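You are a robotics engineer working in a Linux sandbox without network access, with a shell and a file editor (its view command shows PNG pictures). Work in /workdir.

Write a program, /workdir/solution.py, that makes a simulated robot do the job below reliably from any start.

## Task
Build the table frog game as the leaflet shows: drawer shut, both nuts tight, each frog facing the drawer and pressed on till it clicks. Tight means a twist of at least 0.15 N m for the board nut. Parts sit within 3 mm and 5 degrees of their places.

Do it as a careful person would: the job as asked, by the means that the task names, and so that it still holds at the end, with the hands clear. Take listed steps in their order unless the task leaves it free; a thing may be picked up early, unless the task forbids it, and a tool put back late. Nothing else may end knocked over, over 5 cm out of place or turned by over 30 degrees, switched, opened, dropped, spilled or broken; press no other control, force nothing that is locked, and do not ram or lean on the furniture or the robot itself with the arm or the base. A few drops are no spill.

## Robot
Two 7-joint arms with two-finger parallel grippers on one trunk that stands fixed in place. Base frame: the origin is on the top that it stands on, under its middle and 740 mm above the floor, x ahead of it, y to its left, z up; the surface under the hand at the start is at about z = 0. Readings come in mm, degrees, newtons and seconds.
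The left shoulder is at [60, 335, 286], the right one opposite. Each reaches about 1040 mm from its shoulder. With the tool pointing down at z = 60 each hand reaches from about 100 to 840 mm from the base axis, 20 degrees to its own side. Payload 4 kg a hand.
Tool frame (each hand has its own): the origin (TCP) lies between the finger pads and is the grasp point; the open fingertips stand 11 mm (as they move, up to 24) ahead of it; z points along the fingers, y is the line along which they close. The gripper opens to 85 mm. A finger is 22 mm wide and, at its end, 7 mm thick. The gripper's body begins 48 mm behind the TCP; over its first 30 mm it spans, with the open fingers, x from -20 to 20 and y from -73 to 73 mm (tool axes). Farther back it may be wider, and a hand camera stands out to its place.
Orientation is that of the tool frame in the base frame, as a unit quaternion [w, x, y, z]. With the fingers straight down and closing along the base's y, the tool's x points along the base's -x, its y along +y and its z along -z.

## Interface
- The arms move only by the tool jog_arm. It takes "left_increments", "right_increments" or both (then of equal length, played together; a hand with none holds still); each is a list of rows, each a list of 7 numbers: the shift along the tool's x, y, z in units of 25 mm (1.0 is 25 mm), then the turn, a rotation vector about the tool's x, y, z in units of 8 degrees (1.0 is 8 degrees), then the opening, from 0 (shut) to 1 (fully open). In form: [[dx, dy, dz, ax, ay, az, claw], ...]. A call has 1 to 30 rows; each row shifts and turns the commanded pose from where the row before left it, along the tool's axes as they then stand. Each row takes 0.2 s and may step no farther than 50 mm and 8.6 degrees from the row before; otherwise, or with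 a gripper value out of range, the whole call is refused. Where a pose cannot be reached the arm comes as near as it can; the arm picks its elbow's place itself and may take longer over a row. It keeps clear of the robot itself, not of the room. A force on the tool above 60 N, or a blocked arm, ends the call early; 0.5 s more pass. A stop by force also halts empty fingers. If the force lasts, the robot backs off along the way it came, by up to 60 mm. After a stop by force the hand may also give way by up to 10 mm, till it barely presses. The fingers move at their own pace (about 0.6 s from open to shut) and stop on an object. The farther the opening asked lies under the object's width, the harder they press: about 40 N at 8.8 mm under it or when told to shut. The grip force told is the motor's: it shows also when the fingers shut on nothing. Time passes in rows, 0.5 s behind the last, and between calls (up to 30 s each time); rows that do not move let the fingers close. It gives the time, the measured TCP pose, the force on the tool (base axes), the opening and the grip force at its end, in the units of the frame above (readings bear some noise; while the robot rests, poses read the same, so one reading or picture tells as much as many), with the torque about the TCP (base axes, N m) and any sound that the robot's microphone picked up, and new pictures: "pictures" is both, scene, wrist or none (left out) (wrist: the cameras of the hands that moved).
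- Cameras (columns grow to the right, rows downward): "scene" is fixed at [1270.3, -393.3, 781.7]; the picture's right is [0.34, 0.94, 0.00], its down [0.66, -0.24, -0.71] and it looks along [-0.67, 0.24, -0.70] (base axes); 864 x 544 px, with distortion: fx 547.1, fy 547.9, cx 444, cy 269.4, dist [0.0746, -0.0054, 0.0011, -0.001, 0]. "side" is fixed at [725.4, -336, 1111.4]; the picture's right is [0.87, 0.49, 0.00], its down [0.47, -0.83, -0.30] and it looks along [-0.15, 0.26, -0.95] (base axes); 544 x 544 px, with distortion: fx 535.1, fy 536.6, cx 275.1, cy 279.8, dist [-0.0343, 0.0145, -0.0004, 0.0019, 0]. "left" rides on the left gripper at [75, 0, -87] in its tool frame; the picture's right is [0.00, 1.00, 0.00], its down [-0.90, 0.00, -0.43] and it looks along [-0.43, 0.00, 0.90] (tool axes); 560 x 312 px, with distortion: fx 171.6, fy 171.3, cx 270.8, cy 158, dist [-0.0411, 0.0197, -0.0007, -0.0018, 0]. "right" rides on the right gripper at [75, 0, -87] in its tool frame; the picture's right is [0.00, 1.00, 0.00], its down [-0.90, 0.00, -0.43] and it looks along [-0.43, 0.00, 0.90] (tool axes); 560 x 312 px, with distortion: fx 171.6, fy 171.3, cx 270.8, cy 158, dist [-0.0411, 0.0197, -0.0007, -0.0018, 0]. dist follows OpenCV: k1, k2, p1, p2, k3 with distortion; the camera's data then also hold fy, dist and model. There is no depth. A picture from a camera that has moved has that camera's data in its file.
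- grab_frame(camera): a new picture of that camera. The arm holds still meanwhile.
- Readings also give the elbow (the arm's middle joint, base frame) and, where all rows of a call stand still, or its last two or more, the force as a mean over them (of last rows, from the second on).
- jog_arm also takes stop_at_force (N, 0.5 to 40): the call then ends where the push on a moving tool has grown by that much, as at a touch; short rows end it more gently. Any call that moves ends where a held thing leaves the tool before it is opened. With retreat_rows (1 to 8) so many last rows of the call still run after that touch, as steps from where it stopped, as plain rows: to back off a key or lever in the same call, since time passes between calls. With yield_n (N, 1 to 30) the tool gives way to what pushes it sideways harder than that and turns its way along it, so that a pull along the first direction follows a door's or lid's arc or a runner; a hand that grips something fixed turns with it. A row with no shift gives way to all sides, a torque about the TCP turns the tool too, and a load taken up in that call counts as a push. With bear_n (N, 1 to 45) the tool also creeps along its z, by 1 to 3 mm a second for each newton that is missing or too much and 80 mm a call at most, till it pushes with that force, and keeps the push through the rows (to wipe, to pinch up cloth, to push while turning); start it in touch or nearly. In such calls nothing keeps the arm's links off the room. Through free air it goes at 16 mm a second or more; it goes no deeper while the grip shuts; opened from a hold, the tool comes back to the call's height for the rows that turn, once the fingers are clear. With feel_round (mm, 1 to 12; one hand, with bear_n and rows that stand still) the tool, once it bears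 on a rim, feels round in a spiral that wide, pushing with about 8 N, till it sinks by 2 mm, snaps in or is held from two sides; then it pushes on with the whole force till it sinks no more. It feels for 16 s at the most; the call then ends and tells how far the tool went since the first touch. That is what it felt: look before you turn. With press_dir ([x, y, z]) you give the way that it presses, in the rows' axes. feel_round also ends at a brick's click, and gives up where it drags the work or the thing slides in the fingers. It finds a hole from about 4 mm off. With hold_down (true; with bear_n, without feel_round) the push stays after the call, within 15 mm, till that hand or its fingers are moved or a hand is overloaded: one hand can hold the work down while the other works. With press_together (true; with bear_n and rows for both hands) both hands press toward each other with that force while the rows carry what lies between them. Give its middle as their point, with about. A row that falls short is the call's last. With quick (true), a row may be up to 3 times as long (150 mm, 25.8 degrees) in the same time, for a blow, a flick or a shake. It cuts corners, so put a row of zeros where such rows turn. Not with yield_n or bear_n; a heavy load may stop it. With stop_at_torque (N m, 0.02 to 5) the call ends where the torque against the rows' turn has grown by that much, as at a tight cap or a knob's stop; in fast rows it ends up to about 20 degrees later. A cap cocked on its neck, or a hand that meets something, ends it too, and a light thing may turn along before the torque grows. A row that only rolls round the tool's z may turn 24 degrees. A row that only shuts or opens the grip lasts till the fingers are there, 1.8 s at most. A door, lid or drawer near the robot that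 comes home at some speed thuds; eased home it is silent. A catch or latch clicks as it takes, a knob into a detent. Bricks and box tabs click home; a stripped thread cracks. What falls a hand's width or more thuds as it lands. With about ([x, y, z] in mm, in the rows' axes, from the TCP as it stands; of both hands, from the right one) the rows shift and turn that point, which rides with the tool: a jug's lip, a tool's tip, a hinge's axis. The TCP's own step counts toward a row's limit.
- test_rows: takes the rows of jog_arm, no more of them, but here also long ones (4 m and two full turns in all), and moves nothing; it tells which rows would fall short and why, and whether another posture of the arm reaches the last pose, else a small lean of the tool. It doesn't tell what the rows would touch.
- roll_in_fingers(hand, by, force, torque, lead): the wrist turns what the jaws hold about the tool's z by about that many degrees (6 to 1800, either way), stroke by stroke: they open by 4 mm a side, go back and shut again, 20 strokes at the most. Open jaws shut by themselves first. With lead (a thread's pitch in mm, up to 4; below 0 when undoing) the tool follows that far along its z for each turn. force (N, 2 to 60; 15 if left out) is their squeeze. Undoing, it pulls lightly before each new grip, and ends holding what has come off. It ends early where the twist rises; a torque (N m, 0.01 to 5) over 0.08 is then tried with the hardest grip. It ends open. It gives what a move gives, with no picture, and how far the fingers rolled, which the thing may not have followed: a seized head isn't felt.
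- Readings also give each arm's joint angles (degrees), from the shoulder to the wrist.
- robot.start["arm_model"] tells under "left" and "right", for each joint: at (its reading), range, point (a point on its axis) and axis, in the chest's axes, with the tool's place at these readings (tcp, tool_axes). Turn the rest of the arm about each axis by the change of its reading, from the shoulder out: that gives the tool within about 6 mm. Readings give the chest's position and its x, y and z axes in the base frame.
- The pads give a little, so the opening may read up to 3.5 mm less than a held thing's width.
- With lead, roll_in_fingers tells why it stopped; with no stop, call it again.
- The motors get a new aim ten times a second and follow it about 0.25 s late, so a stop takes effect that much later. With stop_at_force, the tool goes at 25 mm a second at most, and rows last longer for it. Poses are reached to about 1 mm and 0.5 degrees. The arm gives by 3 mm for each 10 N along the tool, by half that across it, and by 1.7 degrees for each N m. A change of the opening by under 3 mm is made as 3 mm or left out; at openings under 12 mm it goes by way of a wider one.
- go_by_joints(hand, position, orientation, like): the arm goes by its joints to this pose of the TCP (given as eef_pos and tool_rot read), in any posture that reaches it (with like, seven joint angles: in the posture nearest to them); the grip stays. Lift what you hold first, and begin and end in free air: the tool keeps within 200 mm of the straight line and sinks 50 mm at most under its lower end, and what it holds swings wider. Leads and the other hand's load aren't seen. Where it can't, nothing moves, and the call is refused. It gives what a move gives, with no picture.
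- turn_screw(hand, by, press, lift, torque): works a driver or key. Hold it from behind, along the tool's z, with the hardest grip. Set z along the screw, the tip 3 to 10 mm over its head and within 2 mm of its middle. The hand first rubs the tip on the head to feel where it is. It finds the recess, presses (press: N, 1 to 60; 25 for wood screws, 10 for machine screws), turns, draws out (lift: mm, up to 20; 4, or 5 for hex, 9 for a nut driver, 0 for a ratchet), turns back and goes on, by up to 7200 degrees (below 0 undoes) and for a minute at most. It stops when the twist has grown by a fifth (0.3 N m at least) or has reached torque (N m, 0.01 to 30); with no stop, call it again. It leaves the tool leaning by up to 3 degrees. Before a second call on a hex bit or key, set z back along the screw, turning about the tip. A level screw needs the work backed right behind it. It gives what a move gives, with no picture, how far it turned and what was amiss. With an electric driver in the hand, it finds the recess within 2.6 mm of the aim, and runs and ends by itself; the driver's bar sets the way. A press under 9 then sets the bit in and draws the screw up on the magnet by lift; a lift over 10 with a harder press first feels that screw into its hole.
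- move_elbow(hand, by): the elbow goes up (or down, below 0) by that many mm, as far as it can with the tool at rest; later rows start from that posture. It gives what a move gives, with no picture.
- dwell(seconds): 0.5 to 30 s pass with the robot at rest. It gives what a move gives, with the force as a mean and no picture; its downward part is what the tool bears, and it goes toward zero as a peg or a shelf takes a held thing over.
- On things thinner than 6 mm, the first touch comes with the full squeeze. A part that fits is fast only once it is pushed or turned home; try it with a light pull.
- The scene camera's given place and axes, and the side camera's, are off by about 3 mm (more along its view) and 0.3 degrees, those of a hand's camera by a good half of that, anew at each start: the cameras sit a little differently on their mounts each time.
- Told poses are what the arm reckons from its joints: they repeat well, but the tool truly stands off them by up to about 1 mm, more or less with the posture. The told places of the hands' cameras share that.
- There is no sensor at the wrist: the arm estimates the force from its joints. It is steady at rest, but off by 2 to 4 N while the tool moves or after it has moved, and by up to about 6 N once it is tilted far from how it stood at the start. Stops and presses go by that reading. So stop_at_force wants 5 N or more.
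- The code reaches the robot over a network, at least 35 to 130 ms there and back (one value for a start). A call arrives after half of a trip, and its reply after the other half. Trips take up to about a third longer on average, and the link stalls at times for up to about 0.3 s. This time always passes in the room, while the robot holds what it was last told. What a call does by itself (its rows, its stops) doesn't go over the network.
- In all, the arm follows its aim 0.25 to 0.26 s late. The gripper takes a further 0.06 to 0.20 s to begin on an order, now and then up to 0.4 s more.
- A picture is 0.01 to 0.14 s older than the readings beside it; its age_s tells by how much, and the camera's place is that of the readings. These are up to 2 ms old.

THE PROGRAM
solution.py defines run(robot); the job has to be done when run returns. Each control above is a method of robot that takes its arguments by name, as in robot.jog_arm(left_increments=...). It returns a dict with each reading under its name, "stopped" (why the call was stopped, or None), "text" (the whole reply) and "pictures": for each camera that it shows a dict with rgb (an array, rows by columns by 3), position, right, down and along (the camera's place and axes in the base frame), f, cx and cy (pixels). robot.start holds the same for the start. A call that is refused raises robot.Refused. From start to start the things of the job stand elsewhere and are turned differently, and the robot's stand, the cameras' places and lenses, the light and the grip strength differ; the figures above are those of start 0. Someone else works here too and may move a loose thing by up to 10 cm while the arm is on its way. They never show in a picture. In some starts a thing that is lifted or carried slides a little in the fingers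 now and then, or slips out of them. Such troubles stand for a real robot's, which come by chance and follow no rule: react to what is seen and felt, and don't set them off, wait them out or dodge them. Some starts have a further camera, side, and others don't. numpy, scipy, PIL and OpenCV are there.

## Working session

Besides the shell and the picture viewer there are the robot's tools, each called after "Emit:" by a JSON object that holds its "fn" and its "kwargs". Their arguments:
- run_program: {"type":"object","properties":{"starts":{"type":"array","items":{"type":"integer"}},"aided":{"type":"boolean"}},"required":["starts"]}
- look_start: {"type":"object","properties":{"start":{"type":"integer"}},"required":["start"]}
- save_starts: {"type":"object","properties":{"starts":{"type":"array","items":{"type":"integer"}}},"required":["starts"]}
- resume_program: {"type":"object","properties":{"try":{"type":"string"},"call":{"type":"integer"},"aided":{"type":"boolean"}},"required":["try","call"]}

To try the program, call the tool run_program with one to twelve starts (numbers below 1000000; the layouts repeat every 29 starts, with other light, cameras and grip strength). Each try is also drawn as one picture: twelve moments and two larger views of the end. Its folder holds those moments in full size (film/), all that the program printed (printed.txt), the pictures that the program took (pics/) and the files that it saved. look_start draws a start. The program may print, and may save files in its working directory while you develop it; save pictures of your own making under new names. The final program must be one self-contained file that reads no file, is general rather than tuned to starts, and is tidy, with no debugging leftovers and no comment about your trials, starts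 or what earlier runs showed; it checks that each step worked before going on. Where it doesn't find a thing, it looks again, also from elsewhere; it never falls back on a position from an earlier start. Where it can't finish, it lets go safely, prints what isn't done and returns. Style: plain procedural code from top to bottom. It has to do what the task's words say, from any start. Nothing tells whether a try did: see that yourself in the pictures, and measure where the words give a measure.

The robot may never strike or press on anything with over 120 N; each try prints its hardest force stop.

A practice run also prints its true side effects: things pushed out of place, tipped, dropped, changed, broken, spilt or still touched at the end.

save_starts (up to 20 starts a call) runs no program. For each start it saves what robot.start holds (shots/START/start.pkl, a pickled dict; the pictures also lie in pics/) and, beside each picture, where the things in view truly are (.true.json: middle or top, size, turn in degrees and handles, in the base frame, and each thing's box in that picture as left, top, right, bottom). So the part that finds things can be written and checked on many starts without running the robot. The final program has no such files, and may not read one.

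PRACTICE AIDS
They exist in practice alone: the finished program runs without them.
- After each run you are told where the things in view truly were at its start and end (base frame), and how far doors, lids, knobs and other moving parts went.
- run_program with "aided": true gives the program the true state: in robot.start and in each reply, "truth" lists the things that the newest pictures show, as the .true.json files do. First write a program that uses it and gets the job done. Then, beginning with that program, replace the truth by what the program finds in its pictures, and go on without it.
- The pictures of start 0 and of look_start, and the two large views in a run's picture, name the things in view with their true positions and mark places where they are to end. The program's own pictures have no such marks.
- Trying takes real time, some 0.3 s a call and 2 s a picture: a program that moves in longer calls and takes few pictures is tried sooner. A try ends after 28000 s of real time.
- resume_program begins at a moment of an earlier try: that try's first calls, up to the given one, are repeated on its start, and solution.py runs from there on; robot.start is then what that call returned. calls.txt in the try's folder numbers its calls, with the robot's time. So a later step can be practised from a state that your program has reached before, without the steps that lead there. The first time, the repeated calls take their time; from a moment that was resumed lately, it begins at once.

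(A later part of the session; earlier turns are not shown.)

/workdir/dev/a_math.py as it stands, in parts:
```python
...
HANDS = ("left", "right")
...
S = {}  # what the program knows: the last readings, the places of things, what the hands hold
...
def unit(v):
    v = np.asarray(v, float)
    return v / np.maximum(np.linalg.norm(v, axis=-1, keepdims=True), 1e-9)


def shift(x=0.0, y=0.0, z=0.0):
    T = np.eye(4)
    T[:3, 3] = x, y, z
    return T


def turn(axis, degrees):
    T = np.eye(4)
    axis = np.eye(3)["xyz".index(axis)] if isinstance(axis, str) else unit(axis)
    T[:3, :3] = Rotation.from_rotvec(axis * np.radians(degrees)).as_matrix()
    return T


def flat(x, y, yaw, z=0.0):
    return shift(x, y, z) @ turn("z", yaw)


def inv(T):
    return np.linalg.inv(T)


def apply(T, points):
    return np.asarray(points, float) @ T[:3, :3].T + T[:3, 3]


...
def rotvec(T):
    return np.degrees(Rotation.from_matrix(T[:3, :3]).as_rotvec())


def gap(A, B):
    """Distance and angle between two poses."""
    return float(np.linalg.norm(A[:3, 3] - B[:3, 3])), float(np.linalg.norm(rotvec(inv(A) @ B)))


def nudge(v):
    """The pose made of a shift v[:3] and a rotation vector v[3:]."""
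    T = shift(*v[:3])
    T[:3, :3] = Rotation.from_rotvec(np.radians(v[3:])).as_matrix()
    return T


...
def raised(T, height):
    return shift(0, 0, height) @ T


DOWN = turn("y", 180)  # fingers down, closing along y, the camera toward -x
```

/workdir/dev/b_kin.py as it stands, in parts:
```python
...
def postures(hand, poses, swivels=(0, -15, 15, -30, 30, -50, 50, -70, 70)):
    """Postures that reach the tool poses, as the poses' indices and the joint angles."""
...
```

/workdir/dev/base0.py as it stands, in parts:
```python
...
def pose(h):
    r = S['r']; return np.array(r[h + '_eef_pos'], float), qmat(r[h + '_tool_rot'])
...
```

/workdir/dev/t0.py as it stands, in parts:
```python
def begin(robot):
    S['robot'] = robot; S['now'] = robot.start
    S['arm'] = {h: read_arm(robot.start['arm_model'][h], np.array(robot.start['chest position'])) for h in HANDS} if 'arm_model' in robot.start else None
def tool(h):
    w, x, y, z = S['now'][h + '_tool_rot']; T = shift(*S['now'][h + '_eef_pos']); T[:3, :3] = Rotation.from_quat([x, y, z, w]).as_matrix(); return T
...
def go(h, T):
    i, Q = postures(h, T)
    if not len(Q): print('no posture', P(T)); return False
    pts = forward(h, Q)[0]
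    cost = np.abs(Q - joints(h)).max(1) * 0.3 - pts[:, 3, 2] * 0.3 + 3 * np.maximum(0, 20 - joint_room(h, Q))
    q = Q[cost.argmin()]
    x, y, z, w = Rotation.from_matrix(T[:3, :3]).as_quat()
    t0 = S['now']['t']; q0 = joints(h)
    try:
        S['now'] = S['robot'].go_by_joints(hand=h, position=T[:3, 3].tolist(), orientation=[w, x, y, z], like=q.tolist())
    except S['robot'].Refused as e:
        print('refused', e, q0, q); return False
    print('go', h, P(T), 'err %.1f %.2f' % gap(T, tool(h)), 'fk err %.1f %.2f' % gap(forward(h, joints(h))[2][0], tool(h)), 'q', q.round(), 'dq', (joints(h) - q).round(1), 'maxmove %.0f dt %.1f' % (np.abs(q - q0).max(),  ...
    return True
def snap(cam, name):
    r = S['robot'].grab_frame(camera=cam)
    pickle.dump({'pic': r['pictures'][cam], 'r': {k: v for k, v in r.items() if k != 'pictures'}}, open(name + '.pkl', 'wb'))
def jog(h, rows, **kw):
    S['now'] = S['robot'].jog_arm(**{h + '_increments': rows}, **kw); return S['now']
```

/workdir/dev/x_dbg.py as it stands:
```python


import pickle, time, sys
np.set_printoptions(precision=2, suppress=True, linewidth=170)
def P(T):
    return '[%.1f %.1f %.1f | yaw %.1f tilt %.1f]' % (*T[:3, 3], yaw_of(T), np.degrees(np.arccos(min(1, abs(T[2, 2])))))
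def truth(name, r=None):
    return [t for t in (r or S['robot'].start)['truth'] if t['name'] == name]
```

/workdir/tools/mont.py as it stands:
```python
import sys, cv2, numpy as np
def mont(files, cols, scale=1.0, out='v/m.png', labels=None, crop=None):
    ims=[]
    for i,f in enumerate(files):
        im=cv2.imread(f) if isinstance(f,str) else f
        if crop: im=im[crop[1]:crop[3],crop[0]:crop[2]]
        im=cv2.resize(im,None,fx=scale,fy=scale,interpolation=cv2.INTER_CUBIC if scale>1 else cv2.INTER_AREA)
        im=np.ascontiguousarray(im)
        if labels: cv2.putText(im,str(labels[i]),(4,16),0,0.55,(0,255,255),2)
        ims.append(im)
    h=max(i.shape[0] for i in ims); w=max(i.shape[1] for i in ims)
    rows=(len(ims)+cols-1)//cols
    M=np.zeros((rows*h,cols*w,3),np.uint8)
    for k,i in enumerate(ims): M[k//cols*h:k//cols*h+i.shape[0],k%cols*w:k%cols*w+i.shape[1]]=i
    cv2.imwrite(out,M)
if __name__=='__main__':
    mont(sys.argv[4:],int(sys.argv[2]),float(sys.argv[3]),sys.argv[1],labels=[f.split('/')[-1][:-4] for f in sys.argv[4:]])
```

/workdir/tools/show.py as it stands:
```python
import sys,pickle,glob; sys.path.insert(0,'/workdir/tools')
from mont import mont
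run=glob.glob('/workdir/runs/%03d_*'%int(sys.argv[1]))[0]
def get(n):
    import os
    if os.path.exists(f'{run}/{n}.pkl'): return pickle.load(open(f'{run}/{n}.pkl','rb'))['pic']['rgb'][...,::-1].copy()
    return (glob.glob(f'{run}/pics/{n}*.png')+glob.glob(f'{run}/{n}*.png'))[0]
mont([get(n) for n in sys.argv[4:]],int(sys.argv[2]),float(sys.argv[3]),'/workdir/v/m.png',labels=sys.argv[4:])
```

```bash
cd /workdir; cat > dev/c_edges.py <<'E'


# ---------------------------------------------------------------- pictures and outlines

def project(view, points):
    """Pixels and depths of points given in the base frame."""
    p = (points - view["pose"][:3, 3]) @ view["pose"][:3, :3]
    depth = p[..., 2]
    x, y = p[..., 0] / np.maximum(depth, 1), p[..., 1] / np.maximum(depth, 1)
    k1, k2, p1, p2, k3 = view["dist"]
    r2 = np.minimum(x * x + y * y, 6.0)
    k = 1 + r2 * (k1 + r2 * (k2 + r2 * k3))
    u = x * k + 2 * p1 * x * y + p2 * (r2 + 2 * x * x)
    v = y * k + p1 * (r2 + 2 * y * y) + 2 * p2 * x * y
    K = view["K"]
    return np.stack([K[0, 0] * u + K[0, 2], K[1, 1] * v + K[1, 2]], -1), depth


def in_picture(view, pixels, depth, border=2):
    rows, columns = view["rgb"].shape[:2]
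    return ((depth > 20) & (pixels[..., 0] > border) & (pixels[..., 0] < columns - 1 - border)
            & (pixels[..., 1] > border) & (pixels[..., 1] < rows - 1 - border))


def on_level(view, pixels, z):
    """Where the rays through these pixels meet the level z."""
    pixels = np.reshape(pixels, (-1, 1, 2)).astype(float)
    xy = cv2.undistortPointsIter(pixels, view["K"], view["dist"], None, None, (3, 20, 1e-4))[:, 0]
    rays = np.column_stack([xy, np.ones(len(xy))]) @ view["pose"][:3, :3].T
    eye = view["pose"][:3, 3]
    return eye + rays * ((z - eye[2]) / np.minimum(rays[:, 2], -1e-3))[:, None]


def sample(image, pixels):
    grid = np.reshape(pixels, (pixels.shape[0], -1, 2)).astype(np.float32)
    values = cv2.remap(image, grid, None, cv2.INTER_LINEAR, borderMode=cv2.BORDER_REPLICATE)
    return values.reshape(pixels.shape[:-1] + image.shape[2:])


def into_box(block, points):
    frame = block[0]
    return (points - frame[:3, 3]) @ frame[:3, :3]


def hidden(eye, points, blocks, grow=-0.3):
    """Which of the points lie behind one of the blocks, seen from the eye."""
    covered = np.zeros(len(points), bool)
    for block in blocks:
        start = into_box(block, eye)
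        way = into_box(block, points) - start
        way[np.abs(way) < 1e-6] = 1e-6
        half = block[1] + grow
        a, b = (-half - start) / way, (half - start) / way
        enter, leave = np.minimum(a, b).max(1), np.maximum(a, b).min(1)
        covered |= (enter < leave) & (enter < 1) & (leave > 0)
    return covered


def visible_outline(view, part, T, screens=()):
    """The outline's points that the view shows, with their directions, in the part's own frame."""
    eye = apply(inv(T), view["pose"][:3, 3])
    points, along, facing, radius = np.split(part["outline"], [3, 6, 9], 1)
    points = points + radius * unit(np.cross(along, points - eye))
    seen = (np.sum(facing * (eye - points), 1) >= 0) & in_picture(view, *project(view, apply(T, points)), 4)
    seen[seen] = ~hidden(eye, points[seen], part["blocks"])
    seen[seen] = ~hidden(view["pose"][:3, 3], apply(T, points[seen]), view["screens"] + list(screens), 1.5)
    return points[seen], along[seen]


def find_edges(view, points, along, reach):
    """For outline points: the picture's normal, the nearby edge's pixel and that edge's contrast."""
    pixels = project(view, points)[0]
    tangent = unit(project(view, points + along)[0] - pixels)
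    normal = tangent[:, ::-1] * [1, -1]
    steps = np.arange(-reach - 1, reach + 1.01, 0.5)
    grid = (pixels[:, None, None] + steps[:, None, None] * normal[:, None, None]
            + np.array([-1.2, 0, 1.2])[:, None] * tangent[:, None, None])
    profile = sample(view["soft"], grid).mean(2)
    slope = np.linalg.norm(profile[:, 2:] - profile[:, :-2], axis=2)
    before, middle, after = slope[:, :-2], slope[:, 1:-1], slope[:, 2:]
    contrast = middle / (profile[:, 2:-2].max(2) + 40)
    peaks = (middle >= before) & (middle > after)
    score = peaks * np.sqrt(np.minimum(contrast, 0.3)) * np.exp(-(steps[2:-2] / reach) ** 2 * 0.7)
    pick = np.arange(len(points)), score.argmax(1)
    bow = np.maximum(2 * middle - before - after, 1e-6)
    offset = steps[2:-2][pick[1]] + 0.25 * np.clip((after - before) / bow, -1, 1)[pick]
    return normal, pixels + offset[:, None] * normal, (contrast * peaks)[pick]


def fit_outline(shots, spreads, reaches=(8, 5, 3, 2, 1.5)):
    """Fits numbers, each expected to be 0 give or take its spread, so that outlines lie on edges.

    A shot is (view, part, place, screens); place(numbers) is the part's pose. Returns the numbers and the
    share of the visible outline that lies on an edge."""
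    spreads = np.array(spreads, float)
    x = np.zeros(len(spreads))
    share = 0.0
    for reach in np.repeat(reaches, 2):
        rows, misses, weights = [], [], []
        for view, part, place, screens in shots:
            T = place(x)
            points, along = visible_outline(view, part, T, screens)
            if len(points) < 4:
                continue
            normal, target, contrast = find_edges(view, apply(T, points), along @ T[:3, :3].T, reach)
            pixels = project(view, apply(T, points))[0]
            moved = [project(view, apply(place(x + 0.05 * e), points))[0] for e in np.eye(len(x))]
            rows.append(np.sum((np.array(moved) - pixels) * normal, 2).T / 0.05)
            misses.append(np.sum((target - pixels) * normal, 1))
            weights.append(np.clip((contrast - 0.03) / 0.07, 0, 1))
        if sum(map(len, misses)) < 12:
            return x, 0.0
        J, miss, weight = np.concatenate(rows), np.concatenate(misses), np.concatenate(weights)
        step = np.zeros(len(x))
        for width in (0.6 * reach, 0.4 * reach, 0.3 * reach, 0.3 * reach):
            w = weight / (1 + ((miss - J @ step) / width) ** 2) ** 2 / max(width, 0.5) ** 2 * 0.2
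            step = np.linalg.solve(J.T @ (J * w[:, None]) + np.diag(spreads ** -2), J.T @ (w * miss) - x / spreads ** 2)
        x = x + step
        share = float(np.mean((np.abs(miss - J @ step) < 0.8) & (weight > 0.3)))
    return x, share


# ---------------------------------------------------------------- shapes

def block(x0, x1, y0, y1, z0, z1):
    return shift((x0 + x1) / 2, (y0 + y1) / 2, (z0 + z1) / 2), np.abs([x1 - x0, y1 - y0, z1 - z0]) / 2


def placed(T, blocks):
    return [(T @ frame, half) for frame, half in blocks]


def line(a, b, radius=0.0, pitch=4.0):
    """Outline rows (point, direction, facing, radius) along an edge or, with a radius, a rod's two sides."""
    a, b = np.array(a, float), np.array(b, float)
    count = max(2, int(np.linalg.norm(b - a) / pitch))
    points = a + (b - a) * ((np.arange(count) + 0.5) / count)[:, None]
    return np.array([[*p, *unit(b - a), 0, 0, 0, r] for p in points for r in {radius, -radius}])


def ring(x, y, z, radius, count=24, facing=None):
    """Outline rows round a level circle; facing: (outward, upward) of the side from which it shows."""
    angle = np.arange(count) * 2 * np.pi / count
    c, s, one = np.cos(angle), np.sin(angle), np.ones(count)
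    out, upward = facing or (0, 0)
    return np.column_stack([x + radius * c, y + radius * s, z * one, -s, c, 0 * one, out * c, out * s, upward * one, 0 * one])


def loop(x0, x1, y0, y1, z, pitch=4.0):
    corners = [(x0, y0, z), (x1, y0, z), (x1, y1, z), (x0, y1, z)]
    return np.concatenate([line(corners[i - 1], corners[i], pitch=pitch) for i in range(4)])


def uprights(x0, x1, y0, y1, z0, z1, pitch=4.0):
    return np.concatenate([line((x, y, z0), (x, y, z1), pitch=pitch) for x in (x0, x1) for y in (y0, y1)])


def cage(x0, x1, y0, y1, z0, z1, pitch=4.0):
    return np.concatenate([loop(x0, x1, y0, y1, z0, pitch), loop(x0, x1, y0, y1, z1, pitch),
                           uprights(x0, x1, y0, y1, z0, z1, pitch)])


def moved_outline(T, rows):
    return np.column_stack([apply(T, rows[:, :3]), rows[:, 3:6] @ T[:3, :3].T, rows[:, 6:9] @ T[:3, :3].T, rows[:, 9]])


def fingertip(opening):
    """How far the fingertips stand ahead of the TCP."""
    return float(np.sqrt(57.5 ** 2 - (opening / 2 - 5.7) ** 2) - 33)


def link(a, b, half_width, half_thickness):
    """A bar of the finger's linkage, between two (y, z) points of the tool's frame."""
    way = np.subtract(b, a)
    frame = shift(0, *np.add(a, b) / 2) @ turn("x", np.degrees(np.arctan2(way[1], way[0])))
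    return frame, np.array([half_width, np.linalg.norm(way) / 2 + half_thickness / 2, half_thickness])


def gripper_blocks(opening):
    """The gripper in the tool's frame: pads, their linkages and the body."""
    y, tip = opening / 2, fingertip(opening)
    swing = np.arccos((y - 5.7) / 57.5) - np.radians(49.9)
    knuckle = 30.6 + 31.5 * np.cos(swing) + 4.1 * np.sin(swing), -83.5 + 31.5 * np.sin(swing) - 4.1 * np.cos(swing)
    finger = [block(-11, 11, y, y + 7.5, tip - 38, tip), link((y + 7.5, tip - 42), (y + 25.5, tip - 51), 14, 6),
              link((y + 25.5, tip - 51), knuckle, 14, 6), link(knuckle, (30.6, -83.5), 14, 7),
              link((13.2, -77.5), (y + 7.5, tip - 44.5), 19.5, 6)]
    return finger + placed(turn("z", 180), finger) + [block(-30, 30, -38, 38, -140, -64)]
E
cat > tools/lib.py <<'E'
import sys,pickle,glob,os
sys.path.insert(0,'/workdir/tools')
from mont import mont
for f in ('a_math','b_kin','c_edges','x_dbg'): exec(open(f'/workdir/dev/{f}.py').read())
def rpose(r,h):
    w,x,y,z=r[h+'_tool_rot']; T=shift(*r[h+'_eef_pos']); T[:3,:3]=Rotation.from_quat([x,y,z,w]).as_matrix(); return T
def mkview(pic,r=None,h=None):
    T=shift(*pic['position']); M=np.column_stack([pic['right'],pic['down'],pic['along']]); u,_,vt=np.linalg.svd(M); T[:3,:3]=u@vt
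    v={'rgb':pic['rgb'],'soft':cv2.GaussianBlur(pic['rgb'].astype(np.float32),(0,0),0.6),'pose':T,'K':np.array([[pic['f'],0,pic['cx']],[0,pic.get('fy',pic['f']),pic['cy']],[0,0,1.]]),'dist':np.array(pic['dist'],float),'screens':[]}
    if h in HANDS:
        v['tool']=rpose(r,h); v['opening']=r[h+'_gripper_width']; v['screens']=placed(v['tool'],gripper_blocks(v['opening'])); v['hand']=h
    return v
def rundir(run): return glob.glob('/workdir/runs/%03d_*'%run)[0]
def V(run,n,h='right'):
    d=pickle.load(open(rundir(run)+f'/{n}.pkl','rb')); return mkview(d['pic'],d['r'],d.get('cam',h))
def SV(s,c):
    d=pickle.load(open(f'/workdir/shots/{s}/start.pkl','rb')); return mkview(d['pictures'][c],d,c)
def draw(v,items,s=2,crop=None,pad=25,blocks=()):
    im=cv2.resize(v['rgb'][...,::-1],None,fx=s,fy=s,interpolation=cv2.INTER_CUBIC); allp=[]
    for it in items:
        part,T=it[:2]
        p,a=visible_outline(v,part,T,it[2] if len(it)>2 else ())
        if not len(p): continue
        uv=project(v,apply(T,p))[0]; allp.append(uv)
        for q in uv: cv2.circle(im,(int((q[0]+.5)*s*16-8),int((q[1]+.5)*s*16-8)),14,(255,0,255),-1,cv2.LINE_AA,4)
    for fr,hf in blocks:
        o=cage(-hf[0],hf[0],-hf[1],hf[1],-hf[2],hf[2],1.5); uv,d=project(v,apply(fr,o[:,:3]))
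        for q in uv[d>10]: cv2.circle(im,(int((q[0]+.5)*s),int((q[1]+.5)*s)),0,(0,255,0),-1)
    if crop=='auto' and allp:
        a=np.vstack(allp); crop=[*np.maximum(a.min(0)-pad,0).astype(int),*(a.max(0)+pad).astype(int)]
    if crop is not None and not isinstance(crop,str): im=im[int(crop[1]*s):int(crop[3]*s),int(crop[0]*s):int(crop[2]*s)]
    return im
E
python3 - <<'E'
exec(open('/workdir/tools/lib.py').read())
# mount offset as told, and finger silhouettes over starts
ims=[]
for s in (0,1,2,3):
    for h in HANDS:
        v=SV(s,h); print(s,h,(inv(v['tool'])@v['pose'])[:3,3],rotvec(inv(v['tool'])@v['pose']))
v=V(4,'sm15'); 
acc=np.max([V(4,'sm%d'%i)['rgb'] for i in range(18)]+[V(4,'brd%d'%i)['rgb'] for i in range(8)],0)
v['rgb']=(255*(acc/255.)**0.6).astype(np.uint8)
cv2.imwrite('/workdir/v/m.png',draw(v,[],3,crop=(20,160,540,312),blocks=v['screens']))
E
```

```text
0 left [ 76.     0.55 -87.1 ] [-19.97 -20.09  88.22]
0 right [ 76.1   0.1 -86.7] [-19.98 -20.07  88.31]
1 left [ 75.7   0.2 -87.3] [-20.08 -19.94  88.42]
1 right [ 76.    -0.75 -86.8 ] [-20.02 -19.92  88.39]
2 left [ 75.4  -0.5 -87.3] [-20.08 -19.88  88.44]
2 right [ 75.03  -0.7  -86.85] [-20.07 -19.85  88.4 ]
3 left [ 75.6   0.7 -87.2] [-20.08 -19.95  88.39]
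3 right [ 76.05  -0.25 -86.4 ] [-20.12 -19.97  88.46]Traceback (most recent call last):
  File "<stdin>", line 7, in <module>
  File "<string>", line 15, in V
  File "<string>", line 11, in mkview
  File "<string>", line 6, in rpose
KeyError: 'right_tool_rot'
```

View /workdir/v/m.png

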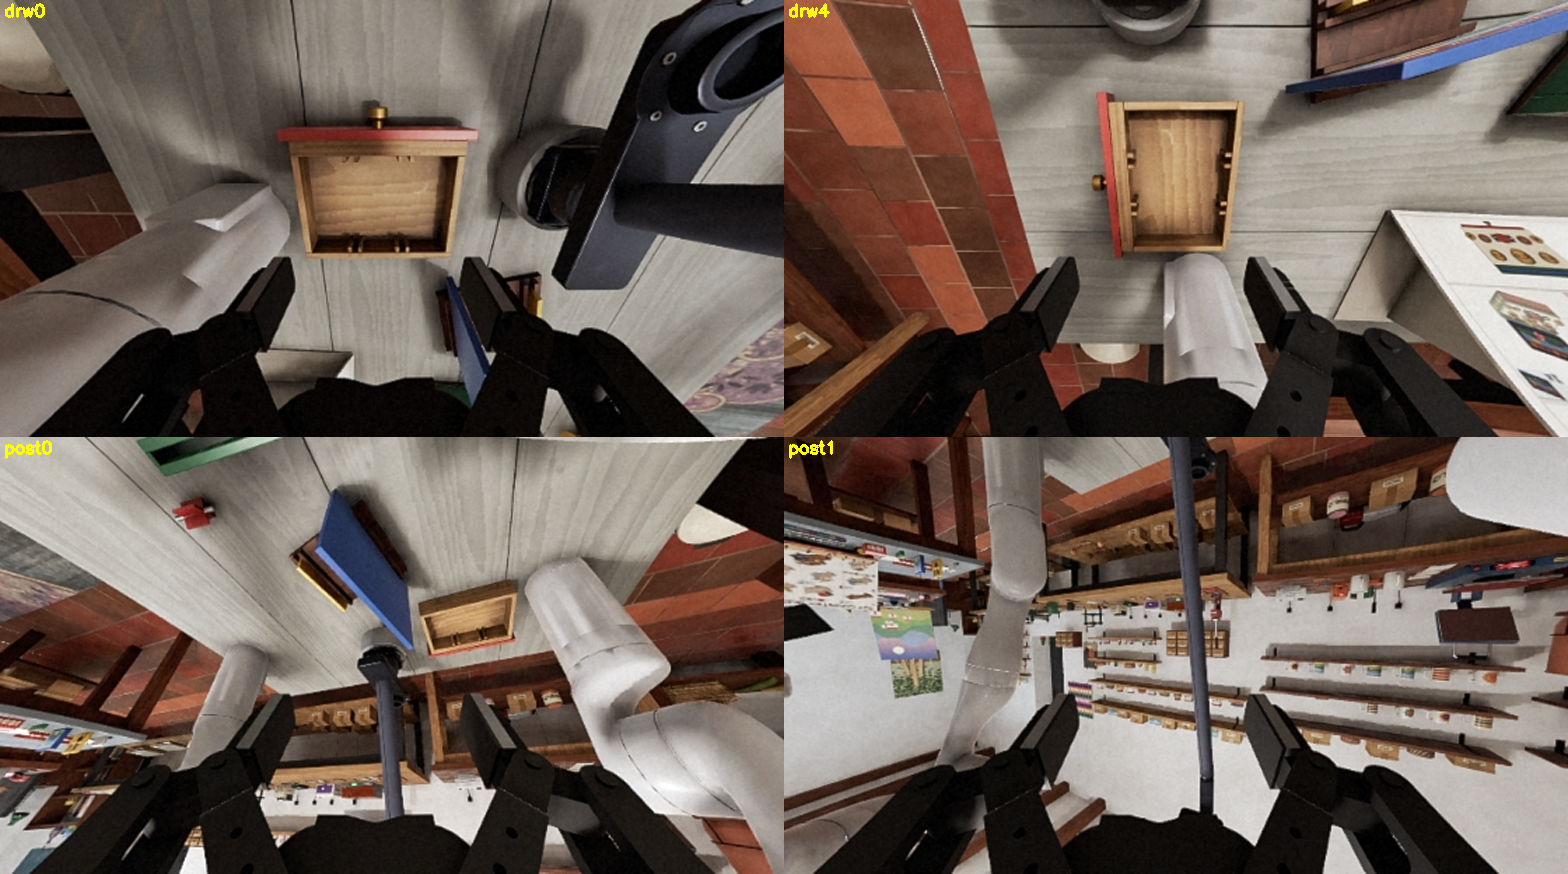

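```bash
cd /workdir; python3 - <<'E'
import re
s=open('dev/t0.py').read()
s=s.replace("pickle.dump({'pic': r['pictures'][cam], 'r': {k: v for k, v in r.items() if k != 'pictures'}}, open(name + '.pkl', 'wb'))",
"pickle.dump({'pic': r['pictures'][cam], 'cam': cam, 'r': {k: v for k, v in S['now'].items() if k != 'pictures'}}, open(name + '.pkl', 'wb'))\n    if name.endswith('0'): print(r['text'], list(r))")
s=s.replace("print('go', h, P(T)","0 and print('go', h, P(T)")
open('dev/t0.py','w').write(s)
E
cat dev/a_math.py dev/b_kin.py dev/x_dbg.py dev/t0.py > solution.py; cat >> solution.py <<'E'
def tp(name, i=0):
    t = truth(name)[i]; return flat(t['centre'][0], t['centre'][1], t['yaw'])
def tour(h, name, C, views, safe):
    k = 0
    for x, y, yaw, z, tilt in views:
        T = C @ flat(x, y, yaw, z) @ DOWN @ turn('y', tilt)
        if len(postures(h, T)[0]) == 0: print('skip', name, k); k += 1; continue
        up = tool(h); up[2, 3] = max(safe, up[2, 3])
        if gap(up, tool(h))[0] > 5: jog(h, [[*(tool(h)[2, :3] * (up[2, 3] - tool(h)[2, 3]) / 25 / 4), 0, 0, 0, 1]] * 4)
        if go(h, raised(T, max(0, safe - z))):
            if safe > z: jog(h, [[*(-T[2, :3] * (safe - z) / 25 / 4), 0, 0, 0, 1]] * 4)
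            snap(h, '%s%d' % (name, k))
        k += 1
def run(robot):
    begin(robot)
    h = 'right'
    go('left', flat(200, 450, 0, 450) @ DOWN)
    tour(h, 'cab', tp('frog game cabinet'), [(20, 0, 0, 190, 0), (100, 0, 0, 130, 0), (0, 0, 0, 130, 0), (0, 40, 90, 140, 0), (0, -30, 90, 130, 0), (0, -130, 90, 70, -35), (0, -40, -90, 140, 0), (0, 20, -90, 140, 0), (-60, 0, 180, 130, 0)], 200)
    tour(h, 'hold', tp('board holder'), [(0, -60, 0, 190, 0), (40, -50, 0, 90, 0), (-100, -50, 0, 60, -30), (-120, 0, 0, 60, -45), (-130, 50, 0, 60, -45), (0, -70, 90, 120, -20), (0, 50, 0, 190, 0), (-70, -50, 180, 90, 0)], 230)
    tour(h, 'drw', tp('lane drawer'), [(30, 0, 0, 120, 0), (80, 0, 0, 90, 0), (0, 50, 90, 90, 0), (0, -10, 90, 90, 0), (0, -60, 90, 70, -20), (0, -50, -90, 90, 0), (0, 20, -90, 90, 0), (-50, 0, 180, 90, 0)], 200)
    tour(h, 'brd', tp('hole board'), [(30, 0, 0, 120, 0), (80, 0, 0, 70, 0), (0, 50, 90, 70, 0), (0, 0, 90, 70, 0), (0, -60, -90, 70, 0), (-50, 0, 180, 70, 0), (-60, -28, 0, 50, -30)], 200)
E
```

```text
(no output)
```

Emit:
{"fn": "run_program", "kwargs": {"starts": [9,17], "aided": true}}

```text
start 9: the program ran to its end; ended at 214 s after 116 calls; force stops 0; side effects: none; picture: runs/006_start9/film.png
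truly, at the start (base frame, mm): frog game cabinet middle [189.0, -89.0, 40.0], turned 96.0 degrees; lane drawer middle [339.0, -512.0, 19.0], turned 145.0 degrees; lane divider middle [209.0, -297.0, 26.0], turned -81.0 degrees; lane divider middle [259.0, -289.0, 26.0], turned -81.0 degrees; painted backboard middle [308.0, -281.0, 74.0], turned -81.0 degrees; hole board middle [366.0, 170.0, 19.0], turned 99.0 degrees; mill wheel middle [243.0, 129.0, 13.0], turned -50.0 degrees; board nut middle [132.0, 384.0, 7.0], turned -11.0 degrees; board nut middle [332.0, 349.0, 7.0], turned -40.0 degrees; big brass frog middle [153.0, 138.0, 19.0], turned -111.0 degrees; small brass frog middle [131.0, 243.0, 14.0], turned 13.0 degrees; small brass frog middle [417.0, -108.0, 14.0], turned -75.0 degrees; leaflet middle [601.0, -92.0, 133.0], turned -100.0 degrees; board holder middle [259.0, -289.0, 11.0], turned -81.0 degrees
truly, at the end (base frame, mm): frog game cabinet middle [189.0, -89.0, 40.0], turned 96.0 degrees; lane drawer middle [339.0, -512.0, 19.0], turned 145.0 degrees; lane divider middle [209.0, -297.0, 26.0], turned -81.0 degrees; lane divider middle [259.0, -289.0, 26.0], turned -81.0 degrees; painted backboard middle [308.0, -281.0, 74.0], turned -81.0 degrees; hole board middle [366.0, 170.0, 19.0], turned 99.0 degrees; mill wheel middle [243.0, 129.0, 13.0], turned -50.0 degrees; board nut middle [132.0, 384.0, 7.0], turned -11.0 degrees; board nut middle [332.0, 349.0, 7.0], turned -40.0 degrees; big brass frog middle [153.0, 138.0, 19.0], turned -111.0 degrees; small brass frog middle [131.0, 243.0, 14.0], turned 13.0 degrees; small brass frog middle [417.0, -108.0, 14.0], turned -75.0 degrees; leaflet middle [601.0, -92.0, 133.0], turned -100.0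 degrees; board holder middle [259.0, -289.0, 11.0], turned -81.0 degrees
taken ['stopped', 'text', 'taken', 'truth', 'pictures']
taken ['stopped', 'text', 'taken', 'truth', 'pictures']
skip hold 1
skip hold 5
skip hold 7
taken ['stopped', 'text', 'taken', 'truth', 'pictures']
taken ['stopped', 'text', 'taken', 'truth', 'pictures']

start 17: the program ran to its end; ended at 205 s after 100 calls; force stops 1, the hardest at 92 N; side effects: none; picture: runs/006_start17/film.png
truly, at the start (base frame, mm): frog game cabinet middle [415.0, -108.0, 40.0], turned -12.0 degrees; lane drawer middle [859.0, -113.0, 19.0], turned -46.0 degrees; lane divider middle [624.0, -180.0, 26.0], turned -4.0 degrees; lane divider middle [628.0, -130.0, 26.0], turned -4.0 degrees; painted backboard middle [632.0, -81.0, 74.0], turned -4.0 degrees; hole board middle [320.0, 91.0, 19.0], turned -3.0 degrees; mill wheel middle [362.0, -277.0, 13.0], turned -140.0 degrees; board nut middle [134.0, 0.0, 7.0], turned 52.0 degrees; board nut middle [47.0, -206.0, 7.0], turned 46.0 degrees; big brass frog middle [146.0, -114.0, 19.0], turned 148.0 degrees; small brass frog middle [250.0, -116.0, 14.0], turned -109.0 degrees; small brass frog middle [-21.0, -128.0, 14.0], turned -123.0 degrees; leaflet middle [406.0, 292.0, 133.0], turned -2.0 degrees; board holder middle [628.0, -130.0, 11.0], turned -4.0 degrees
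truly, at the end (base frame, mm): frog game cabinet middle [415.0, -108.0, 40.0], turned -12.0 degrees; lane drawer middle [859.0, -113.0, 19.0], turned -46.0 degrees; lane divider middle [624.0, -180.0, 26.0], turned -4.0 degrees; lane divider middle [628.0, -130.0, 26.0], turned -4.0 degrees; painted backboard middle [632.0, -81.0, 74.0], turned -4.0 degrees; hole board middle [320.0, 91.0, 19.0], turned -3.0 degrees; mill wheel middle [362.0, -277.0, 13.0], turned -140.0 degrees; board nut middle [134.0, 0.0, 7.0], turned 52.0 degrees; board nut middle [47.0, -206.0, 7.0], turned 46.0 degrees; big brass frog middle [146.0, -114.0, 19.0], turned 148.0 degrees; small brass frog middle [250.0, -116.0, 14.0], turned -109.0 degrees; small brass frog middle [-21.0, -128.0, 14.0], turned -123.0 degrees; leaflet middle [406.0, 292.0, 133.0], turned -2.0 degrees; board holder middle [628.0, -130.0, 11.0], turned -4.0 degrees
taken ['stopped', 'text', 'taken', 'truth', 'pictures']
taken ['stopped', 'text', 'taken', 'truth', 'pictures']
skip drw 0
skip drw 1
skip drw 2
skip drw 3
skip drw 5
skip drw 6
skip drw 7
taken ['stopped', 'text', 'taken', 'truth', 'pictures']
```

```bash
cd /workdir; python3 - <<'E'
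exec(open('/workdir/tools/lib.py').read())
for run in (6,7):
    print(rundir(run))
    for f in sorted(glob.glob(rundir(run)+'/*.pkl'))[::3]:
        v=V(run,os.path.basename(f)[:-4]); M=inv(v['tool'])@v['pose']; print(os.path.basename(f),M[:3,3],rotvec(M))
E
```

```text
/workdir/runs/006_start9
brd0.pkl [ 74.55  -0.21 -86.77] [-20.09 -20.02  88.38]
brd3.pkl [ 74.97  -0.78 -86.44] [-20.06 -20.07  88.37]
brd6.pkl [ 75.22   0.23 -86.71] [-19.84 -20.    88.48]
cab2.pkl [ 74.41   0.21 -86.78] [-20.04 -19.96  88.38]
cab5.pkl [ 75.14  -0.66 -86.63] [-19.99 -20.08  88.41]
cab8.pkl [ 75.81  -0.19 -86.9 ] [-19.94 -19.94  88.39]
drw2.pkl [ 75.26  -0.74 -87.03] [-20.01 -19.92  88.38]
drw5.pkl [ 74.99   0.48 -86.87] [-20.07 -19.99  88.35]
hold0.pkl [ 75.81   0.06 -86.6 ] [-19.92 -20.    88.44]
hold4.pkl [ 75.69  -0.11 -87.32] [-19.89 -19.95  88.35]Traceback (most recent call last):
  File "<stdin>", line 3, in <module>
  File "<string>", line 13, in rundir
IndexError: list index out of range
```

```bash
cd /workdir; python3 - <<'E'
s=open('tools/lib.py').read()
s=s.replace("def rundir(run): return glob.glob('/workdir/runs/%03d_*'%run)[0]","def rundir(run):\n    a=str(run).split('_'); return glob.glob('/workdir/runs/%03d_start%s'%(int(a[0]),a[1] if len(a)>1 else '*'))[0]")
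open('tools/lib.py','w').write(s)
s=open('tools/show.py').read()
s=s.replace("run=glob.glob('/workdir/runs/%03d_*'%int(sys.argv[1]))[0]","a=sys.argv[1].split('_'); run=glob.glob('/workdir/runs/%03d_start%s'%(int(a[0]),a[1] if len(a)>1 else '*'))[0]")
open('tools/show.py','w').write(s)
E
python3 - <<'E'
exec(open('/workdir/tools/lib.py').read())
names=[os.path.basename(f)[:-4] for f in sorted(glob.glob(rundir('6_17')+'/*.pkl'))]
v=V('6_17','cab0')
acc=np.max([V('6_17',n)['rgb'] for n in names],0)
v['rgb']=(255*(acc/255.)**0.6).astype(np.uint8)
a=draw(v,[],3,crop=(20,160,540,312),blocks=v['screens'])
ims=[V('6_17',n)['rgb'][:250,110:430,::-1] for n in ('cab5','hold2','hold3')]+[V('6_9',n)['rgb'][:250,110:430,::-1] for n in ('drw2','drw4','drw5')]
mont(ims,3,1.625,'/workdir/v/m.png')
cv2.imwrite('/workdir/v/m.png',np.vstack([a,cv2.imread('/workdir/v/m.png')]))
E
```

```text
(no output)
```

View /workdir/v/m.png

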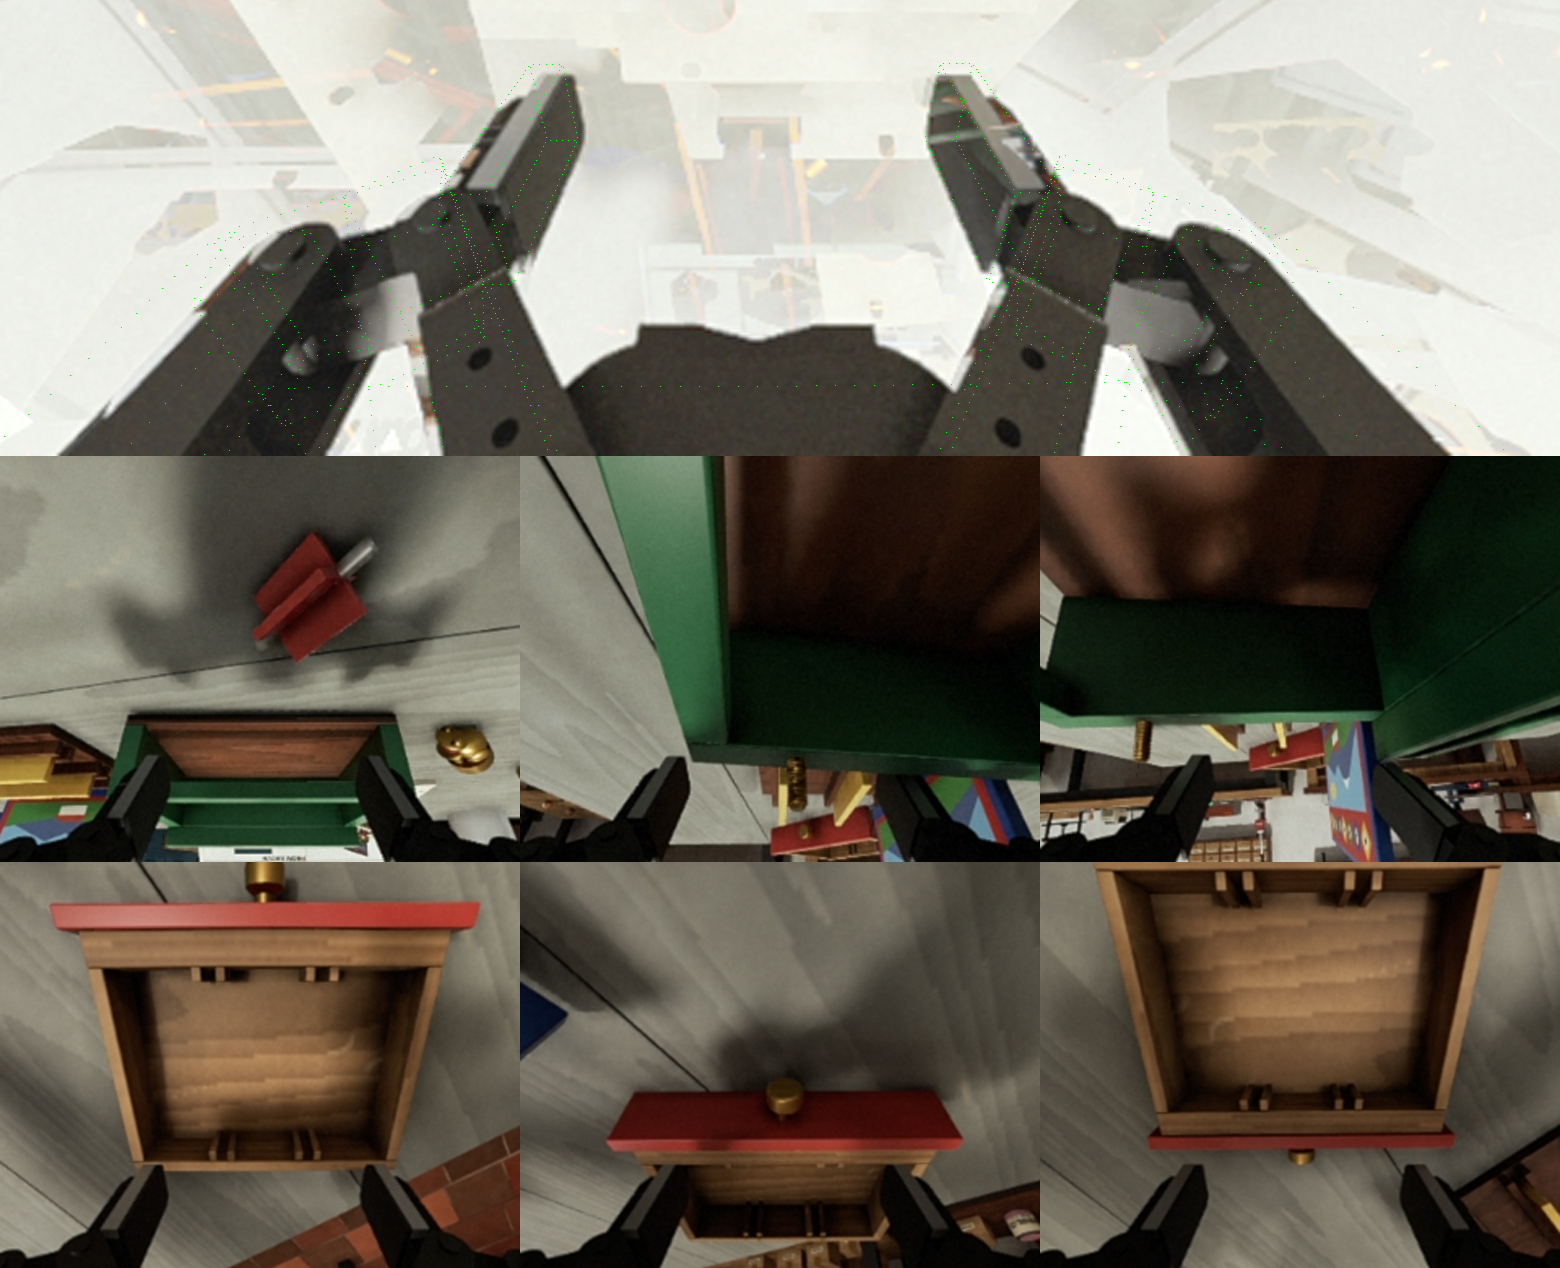

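```bash
cd /workdir; cat > tools/meas.py <<'E'
exec(open('/workdir/tools/lib.py').read())
import re
def joint_fit(model, d0, views, poses, reaches=(6,4,3,2,1.5,1.5), dsp=1.5, vsp=(0.6,0.1), fixed=()):
    """views: list of (view, pose index). fits dims, object poses (x,y,yaw), mount per pose index, per-view noise"""
    names=[k for k in d0 if k not in fixed]; nd=len(names); npz=len(poses); nv=len(views)
    sp=np.concatenate([np.full(nd,dsp),np.tile([3,3,2,2,2,2,.3,.3,.3],npz),np.tile([vsp[0]]*3+[vsp[1]]*3,nv)])
    x=np.zeros(len(sp))
    def dims(x):
        d=dict(d0)
        for i,k in enumerate(names): d[k]=d0[k]+x[i]
        return d
    def vw(x,j):
        v,k=views[j]; o=nd+9*k; v=dict(v); ov=nd+9*npz+6*j
        v['pose']=v['pose']@nudge(x[o+3:o+9])@nudge(x[ov:ov+6]); return v,poses[k]@flat(*x[o:o+3])
    for reach in np.repeat(reaches,2):
        part=model(dims(x)); H=np.diag(sp**-2.); g=-x/sp**2; tot=[]
        alts=[model(dims(x+0.01*np.eye(len(x))[i]))['outline'] for i in range(nd)]
        for j in range(nv):
            v,T=vw(x,j); eye=apply(inv(T),v['pose'][:3,3])
            def pts(o): return o[:,:3]+o[:,9:]*unit(np.cross(o[:,3:6],o[:,:3]-eye))
            allp=pts(part['outline']); p,a=visible_outline(v,part,T)
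            if len(p)<10: continue
            idx=np.array([np.abs(allp-q).sum(1).argmin() for q in p])
            n,t,c=find_edges(v,apply(T,p),a@T[:3,:3].T,reach); uv=project(v,apply(T,p))[0]
            J=np.zeros((len(p),len(x)))
            for i in range(nd):
                if len(alts[i])==len(allp): J[:,i]=((project(v,apply(T,pts(alts[i])[idx]))[0]-uv)*n).sum(1)/0.01
            k=views[j][1]
            for i in [*range(nd+9*k,nd+9*k+9),*range(nd+9*npz+6*j,nd+9*npz+6*j+6)]:
                v2,T2=vw(x+0.01*np.eye(len(x))[i],j); J[:,i]=((project(v2,apply(T2,p))[0]-uv)*n).sum(1)/0.01
            m=((t-uv)*n).sum(1); w=np.clip((c-.03)/.07,0,1)/(1+(m/(0.45*reach))**2)**2
            H+=J.T@(J*w[:,None]); g+=J.T@(w*m); tot.append(m[c>0.06])
        x=x+np.linalg.solve(H,g)
    sd=np.sqrt(np.diag(np.linalg.inv(H))); tot=np.concatenate(tot)
    print('inl %.2f med %.2f'%((abs(tot)<.8).mean(),np.median(abs(tot))))
    print(', '.join('%s=%.1f'%(k,dims(x)[k])+('(%.1f)'%sd[i] if sd[i]>.25 else '') for i,k in enumerate(names)))
    for k in range(npz): print('pose',x[nd+9*k:nd+9*k+3],'mount',x[nd+9*k+3:nd+9*k+9])
    pv=x[nd+9*npz:].reshape(-1,6); print('per view sd',pv.std(0))
    return dims(x),[vw(x,j) for j in range(nv)],pv
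def names(run,pre): return [os.path.basename(f)[:-4] for f in sorted(glob.glob(rundir(run)+f'/{pre}*.pkl'))]
def N(a,b,radius=0.0,n=None): # fixed count line
    return line(a,b,radius,pitch=np.linalg.norm(np.subtract(a,b))/(n+.5))
def LP(x0,x1,y0,y1,z,nx,ny): return np.vstack([N((x0,y0,z),(x1,y0,z),n=nx),N((x0,y1,z),(x1,y1,z),n=nx),N((x0,y0,z),(x0,y1,z),n=ny),N((x1,y0,z),(x1,y1,z),n=ny)])
E
cat > /tmp/m1.py <<'E'
exec(open('/workdir/tools/meas.py').read())
def cab(d):
    globals().update(d); o=[]
    for s in (-1,1):
        o+=[N((s*W,-D,H),(s*W,RY,H),n=25),N((s*WI,FI,H),(s*WI,RY,H),n=25),N((s*W,-D,FZ),(s*W,-D,H),n=12),N((s*WI,-D,FZ),(s*WI,-D,RZ),n=10),N((s*WI,-D,FZ),(s*WI,BI,FZ),n=25),
            N((s*SX,SY,H+1),(s*SX,SY,SH-1),SR,n=6),ring(s*SX,SY,SH,SR,10,(-1,0)),N((s*W,RY,H),(s*W,RY,RH),n=4),N((s*W,D,FZ),(s*W,D,RH),n=15),N((s*W,-D,FZ),(s*W,D,FZ),n=25)]
    o+=[N((-W,-D,H),(W,-D,H),n=40),N((-WI,FI,H),(WI,FI,H),n=40),N((-WI,-D,RZ),(WI,-D,RZ),n=40),N((-W,-D,FZ),(W,-D,FZ),n=40),N((-WI,BI,FZ),(WI,BI,FZ),n=30),LP(-W,W,RY,D,RH,40,6),LP(-GX,GX,G0,G1,RH,40,4),N((-WI,FI,RZ),(WI,FI,RZ),n=40)]
    b=[block(-W,-WI,-D,D,0,H),block(WI,W,-D,D,0,H),block(-W,W,-D,FI,RZ,H),block(-W,W,RY,D,H,RH),block(-W,W,BI,D,0,H),block(-W,W,-D,D,0,FZ)]
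    return {'outline':np.vstack(o),'blocks':b}
d0=dict(W=95,D=75,H=60,RY=51,WI=82,FI=-62,FZ=7,RZ=48,BI=52,SX=88,SY=-43,SH=78,SR=2.5,RH=78,GX=91,G0=58,G1=67)
views=[(V('6_9',n),0) for n in names('6_9','cab')]+[(V('6_17',n),1) for n in names('6_17','cab')]
d,vs,pv=joint_fit(cab,d0,views,[flat(189,-89,96),flat(415,-108,-12)])
d,vs,pv=joint_fit(cab,d,views,[flat(189,-89,96),flat(415,-108,-12)])
print(pv)
mont([draw(v,[(cab(d),T)],2.5,crop=(130,0,410,230)) for v,T in (vs[3],vs[10],vs[14],vs[16])],2,1,'/workdir/v/m.png')
E
python3 /tmp/m1.py
python3 - <<'E'
exec(open('/workdir/tools/meas.py').read())
accs=[]
for run in ('4','5','6_9','6_17'):
    acc=np.median([pickle.load(open(f,'rb'))['pic']['rgb'] for f in glob.glob(rundir(run)+'/*.pkl')],0).mean(2).astype(np.float32)
    g=np.hypot(cv2.Sobel(acc,-1,1,0),cv2.Sobel(acc,-1,0,1)); accs.append(g)
for r in accs[1:]:
    print([np.round(cv2.phaseCorrelate(accs[0][y0:y1,x0:x1],r[y0:y1,x0:x1],cv2.createHanningWindow((x1-x0,y1-y0),5))[0],2) for x0,x1,y0,y1 in ((165,235,165,245),(310,380,165,245),(210,335,250,300))])
E
```

```text
inl 0.95 med 0.17
W=94.7, D=74.7, H=60.3(0.5), RY=51.1, WI=81.1, FI=-63.2, FZ=10.1(0.5), RZ=50.3(0.5), BI=51.1, SX=87.8(0.3), SY=-42.0, SH=74.1(0.6), SR=2.9, RH=78.1(0.5), GX=90.5(0.3), G0=58.4, G1=67.5
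pose [ 1.16 -0.31  0.36] mount [-1.13 -1.78  1.96 -0.1   0.05 -0.15]
pose [0.25 0.91 0.42] mount [-0.48 -2.01 -2.72 -0.21 -0.   -0.26]
per view sd [0.2  0.13 0.12 0.05 0.03 0.04]
inl 0.95 med 0.16
W=94.6, D=74.7, H=60.5(0.5), RY=51.1, WI=81.0, FI=-63.1, FZ=10.4(0.5), RZ=50.5(0.5), BI=51.0, SX=87.8, SY=-42.0, SH=74.0(0.6), SR=3.0, RH=78.3(0.5), GX=90.4(0.3), G0=58.4, G1=67.4
pose [ 1.17 -0.33  0.35] mount [-1.12 -1.69  1.9  -0.1   0.04 -0.14]
pose [0.25 0.88 0.42] mount [-0.49 -1.91 -2.76 -0.21 -0.   -0.25]
per view sd [0.2  0.11 0.12 0.05 0.04 0.04]
[[-0.45  0.17  0.04  0.01 -0.07 -0.07]
 [-0.33 -0.03  0.01  0.02 -0.02 -0.08]
 [ 0.31 -0.17 -0.    0.06  0.03  0.05]
 [ 0.2   0.09  0.02  0.01  0.06  0.06]
 [ 0.08  0.15  0.2  -0.01  0.04  0.07]
 [-0.03 -0.03 -0.15 -0.12 -0.   -0.01]
 [ 0.11 -0.08 -0.09  0.05 -0.02 -0.02]
 [ 0.08 -0.16 -0.   -0.    0.   -0.05]
 [-0.06 -0.09  0.14 -0.02 -0.    0.03]
 [-0.11  0.04 -0.    0.01 -0.02 -0.01]
 [ 0.05  0.09 -0.11  0.   -0.03 -0.03]
 [-0.16 -0.02  0.06 -0.03 -0.05 -0.02]
 [-0.09 -0.08 -0.14  0.06 -0.02 -0.01]
 [ 0.07  0.16 -0.2   0.02 -0.01  0.01]
 [ 0.37 -0.14  0.14 -0.01  0.04 -0.03]
 [ 0.09 -0.06 -0.   -0.01 -0.    0.06]
 [-0.04 -0.01  0.18 -0.11  0.02  0.  ]
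 [-0.22 -0.15 -0.19  0.03  0.07 -0.  ]]
[array([-0.99, -1.23]), array([-1.24, -0.71]), array([-1.12, -2.4 ])]
[array([2.03, 1.86]), array([2.28, 2.01]), array([3.88, 3.61])]
[array([3.16, 0.49]), array([-0.91,  0.49]), array([ 4.09, -3.97])]
```

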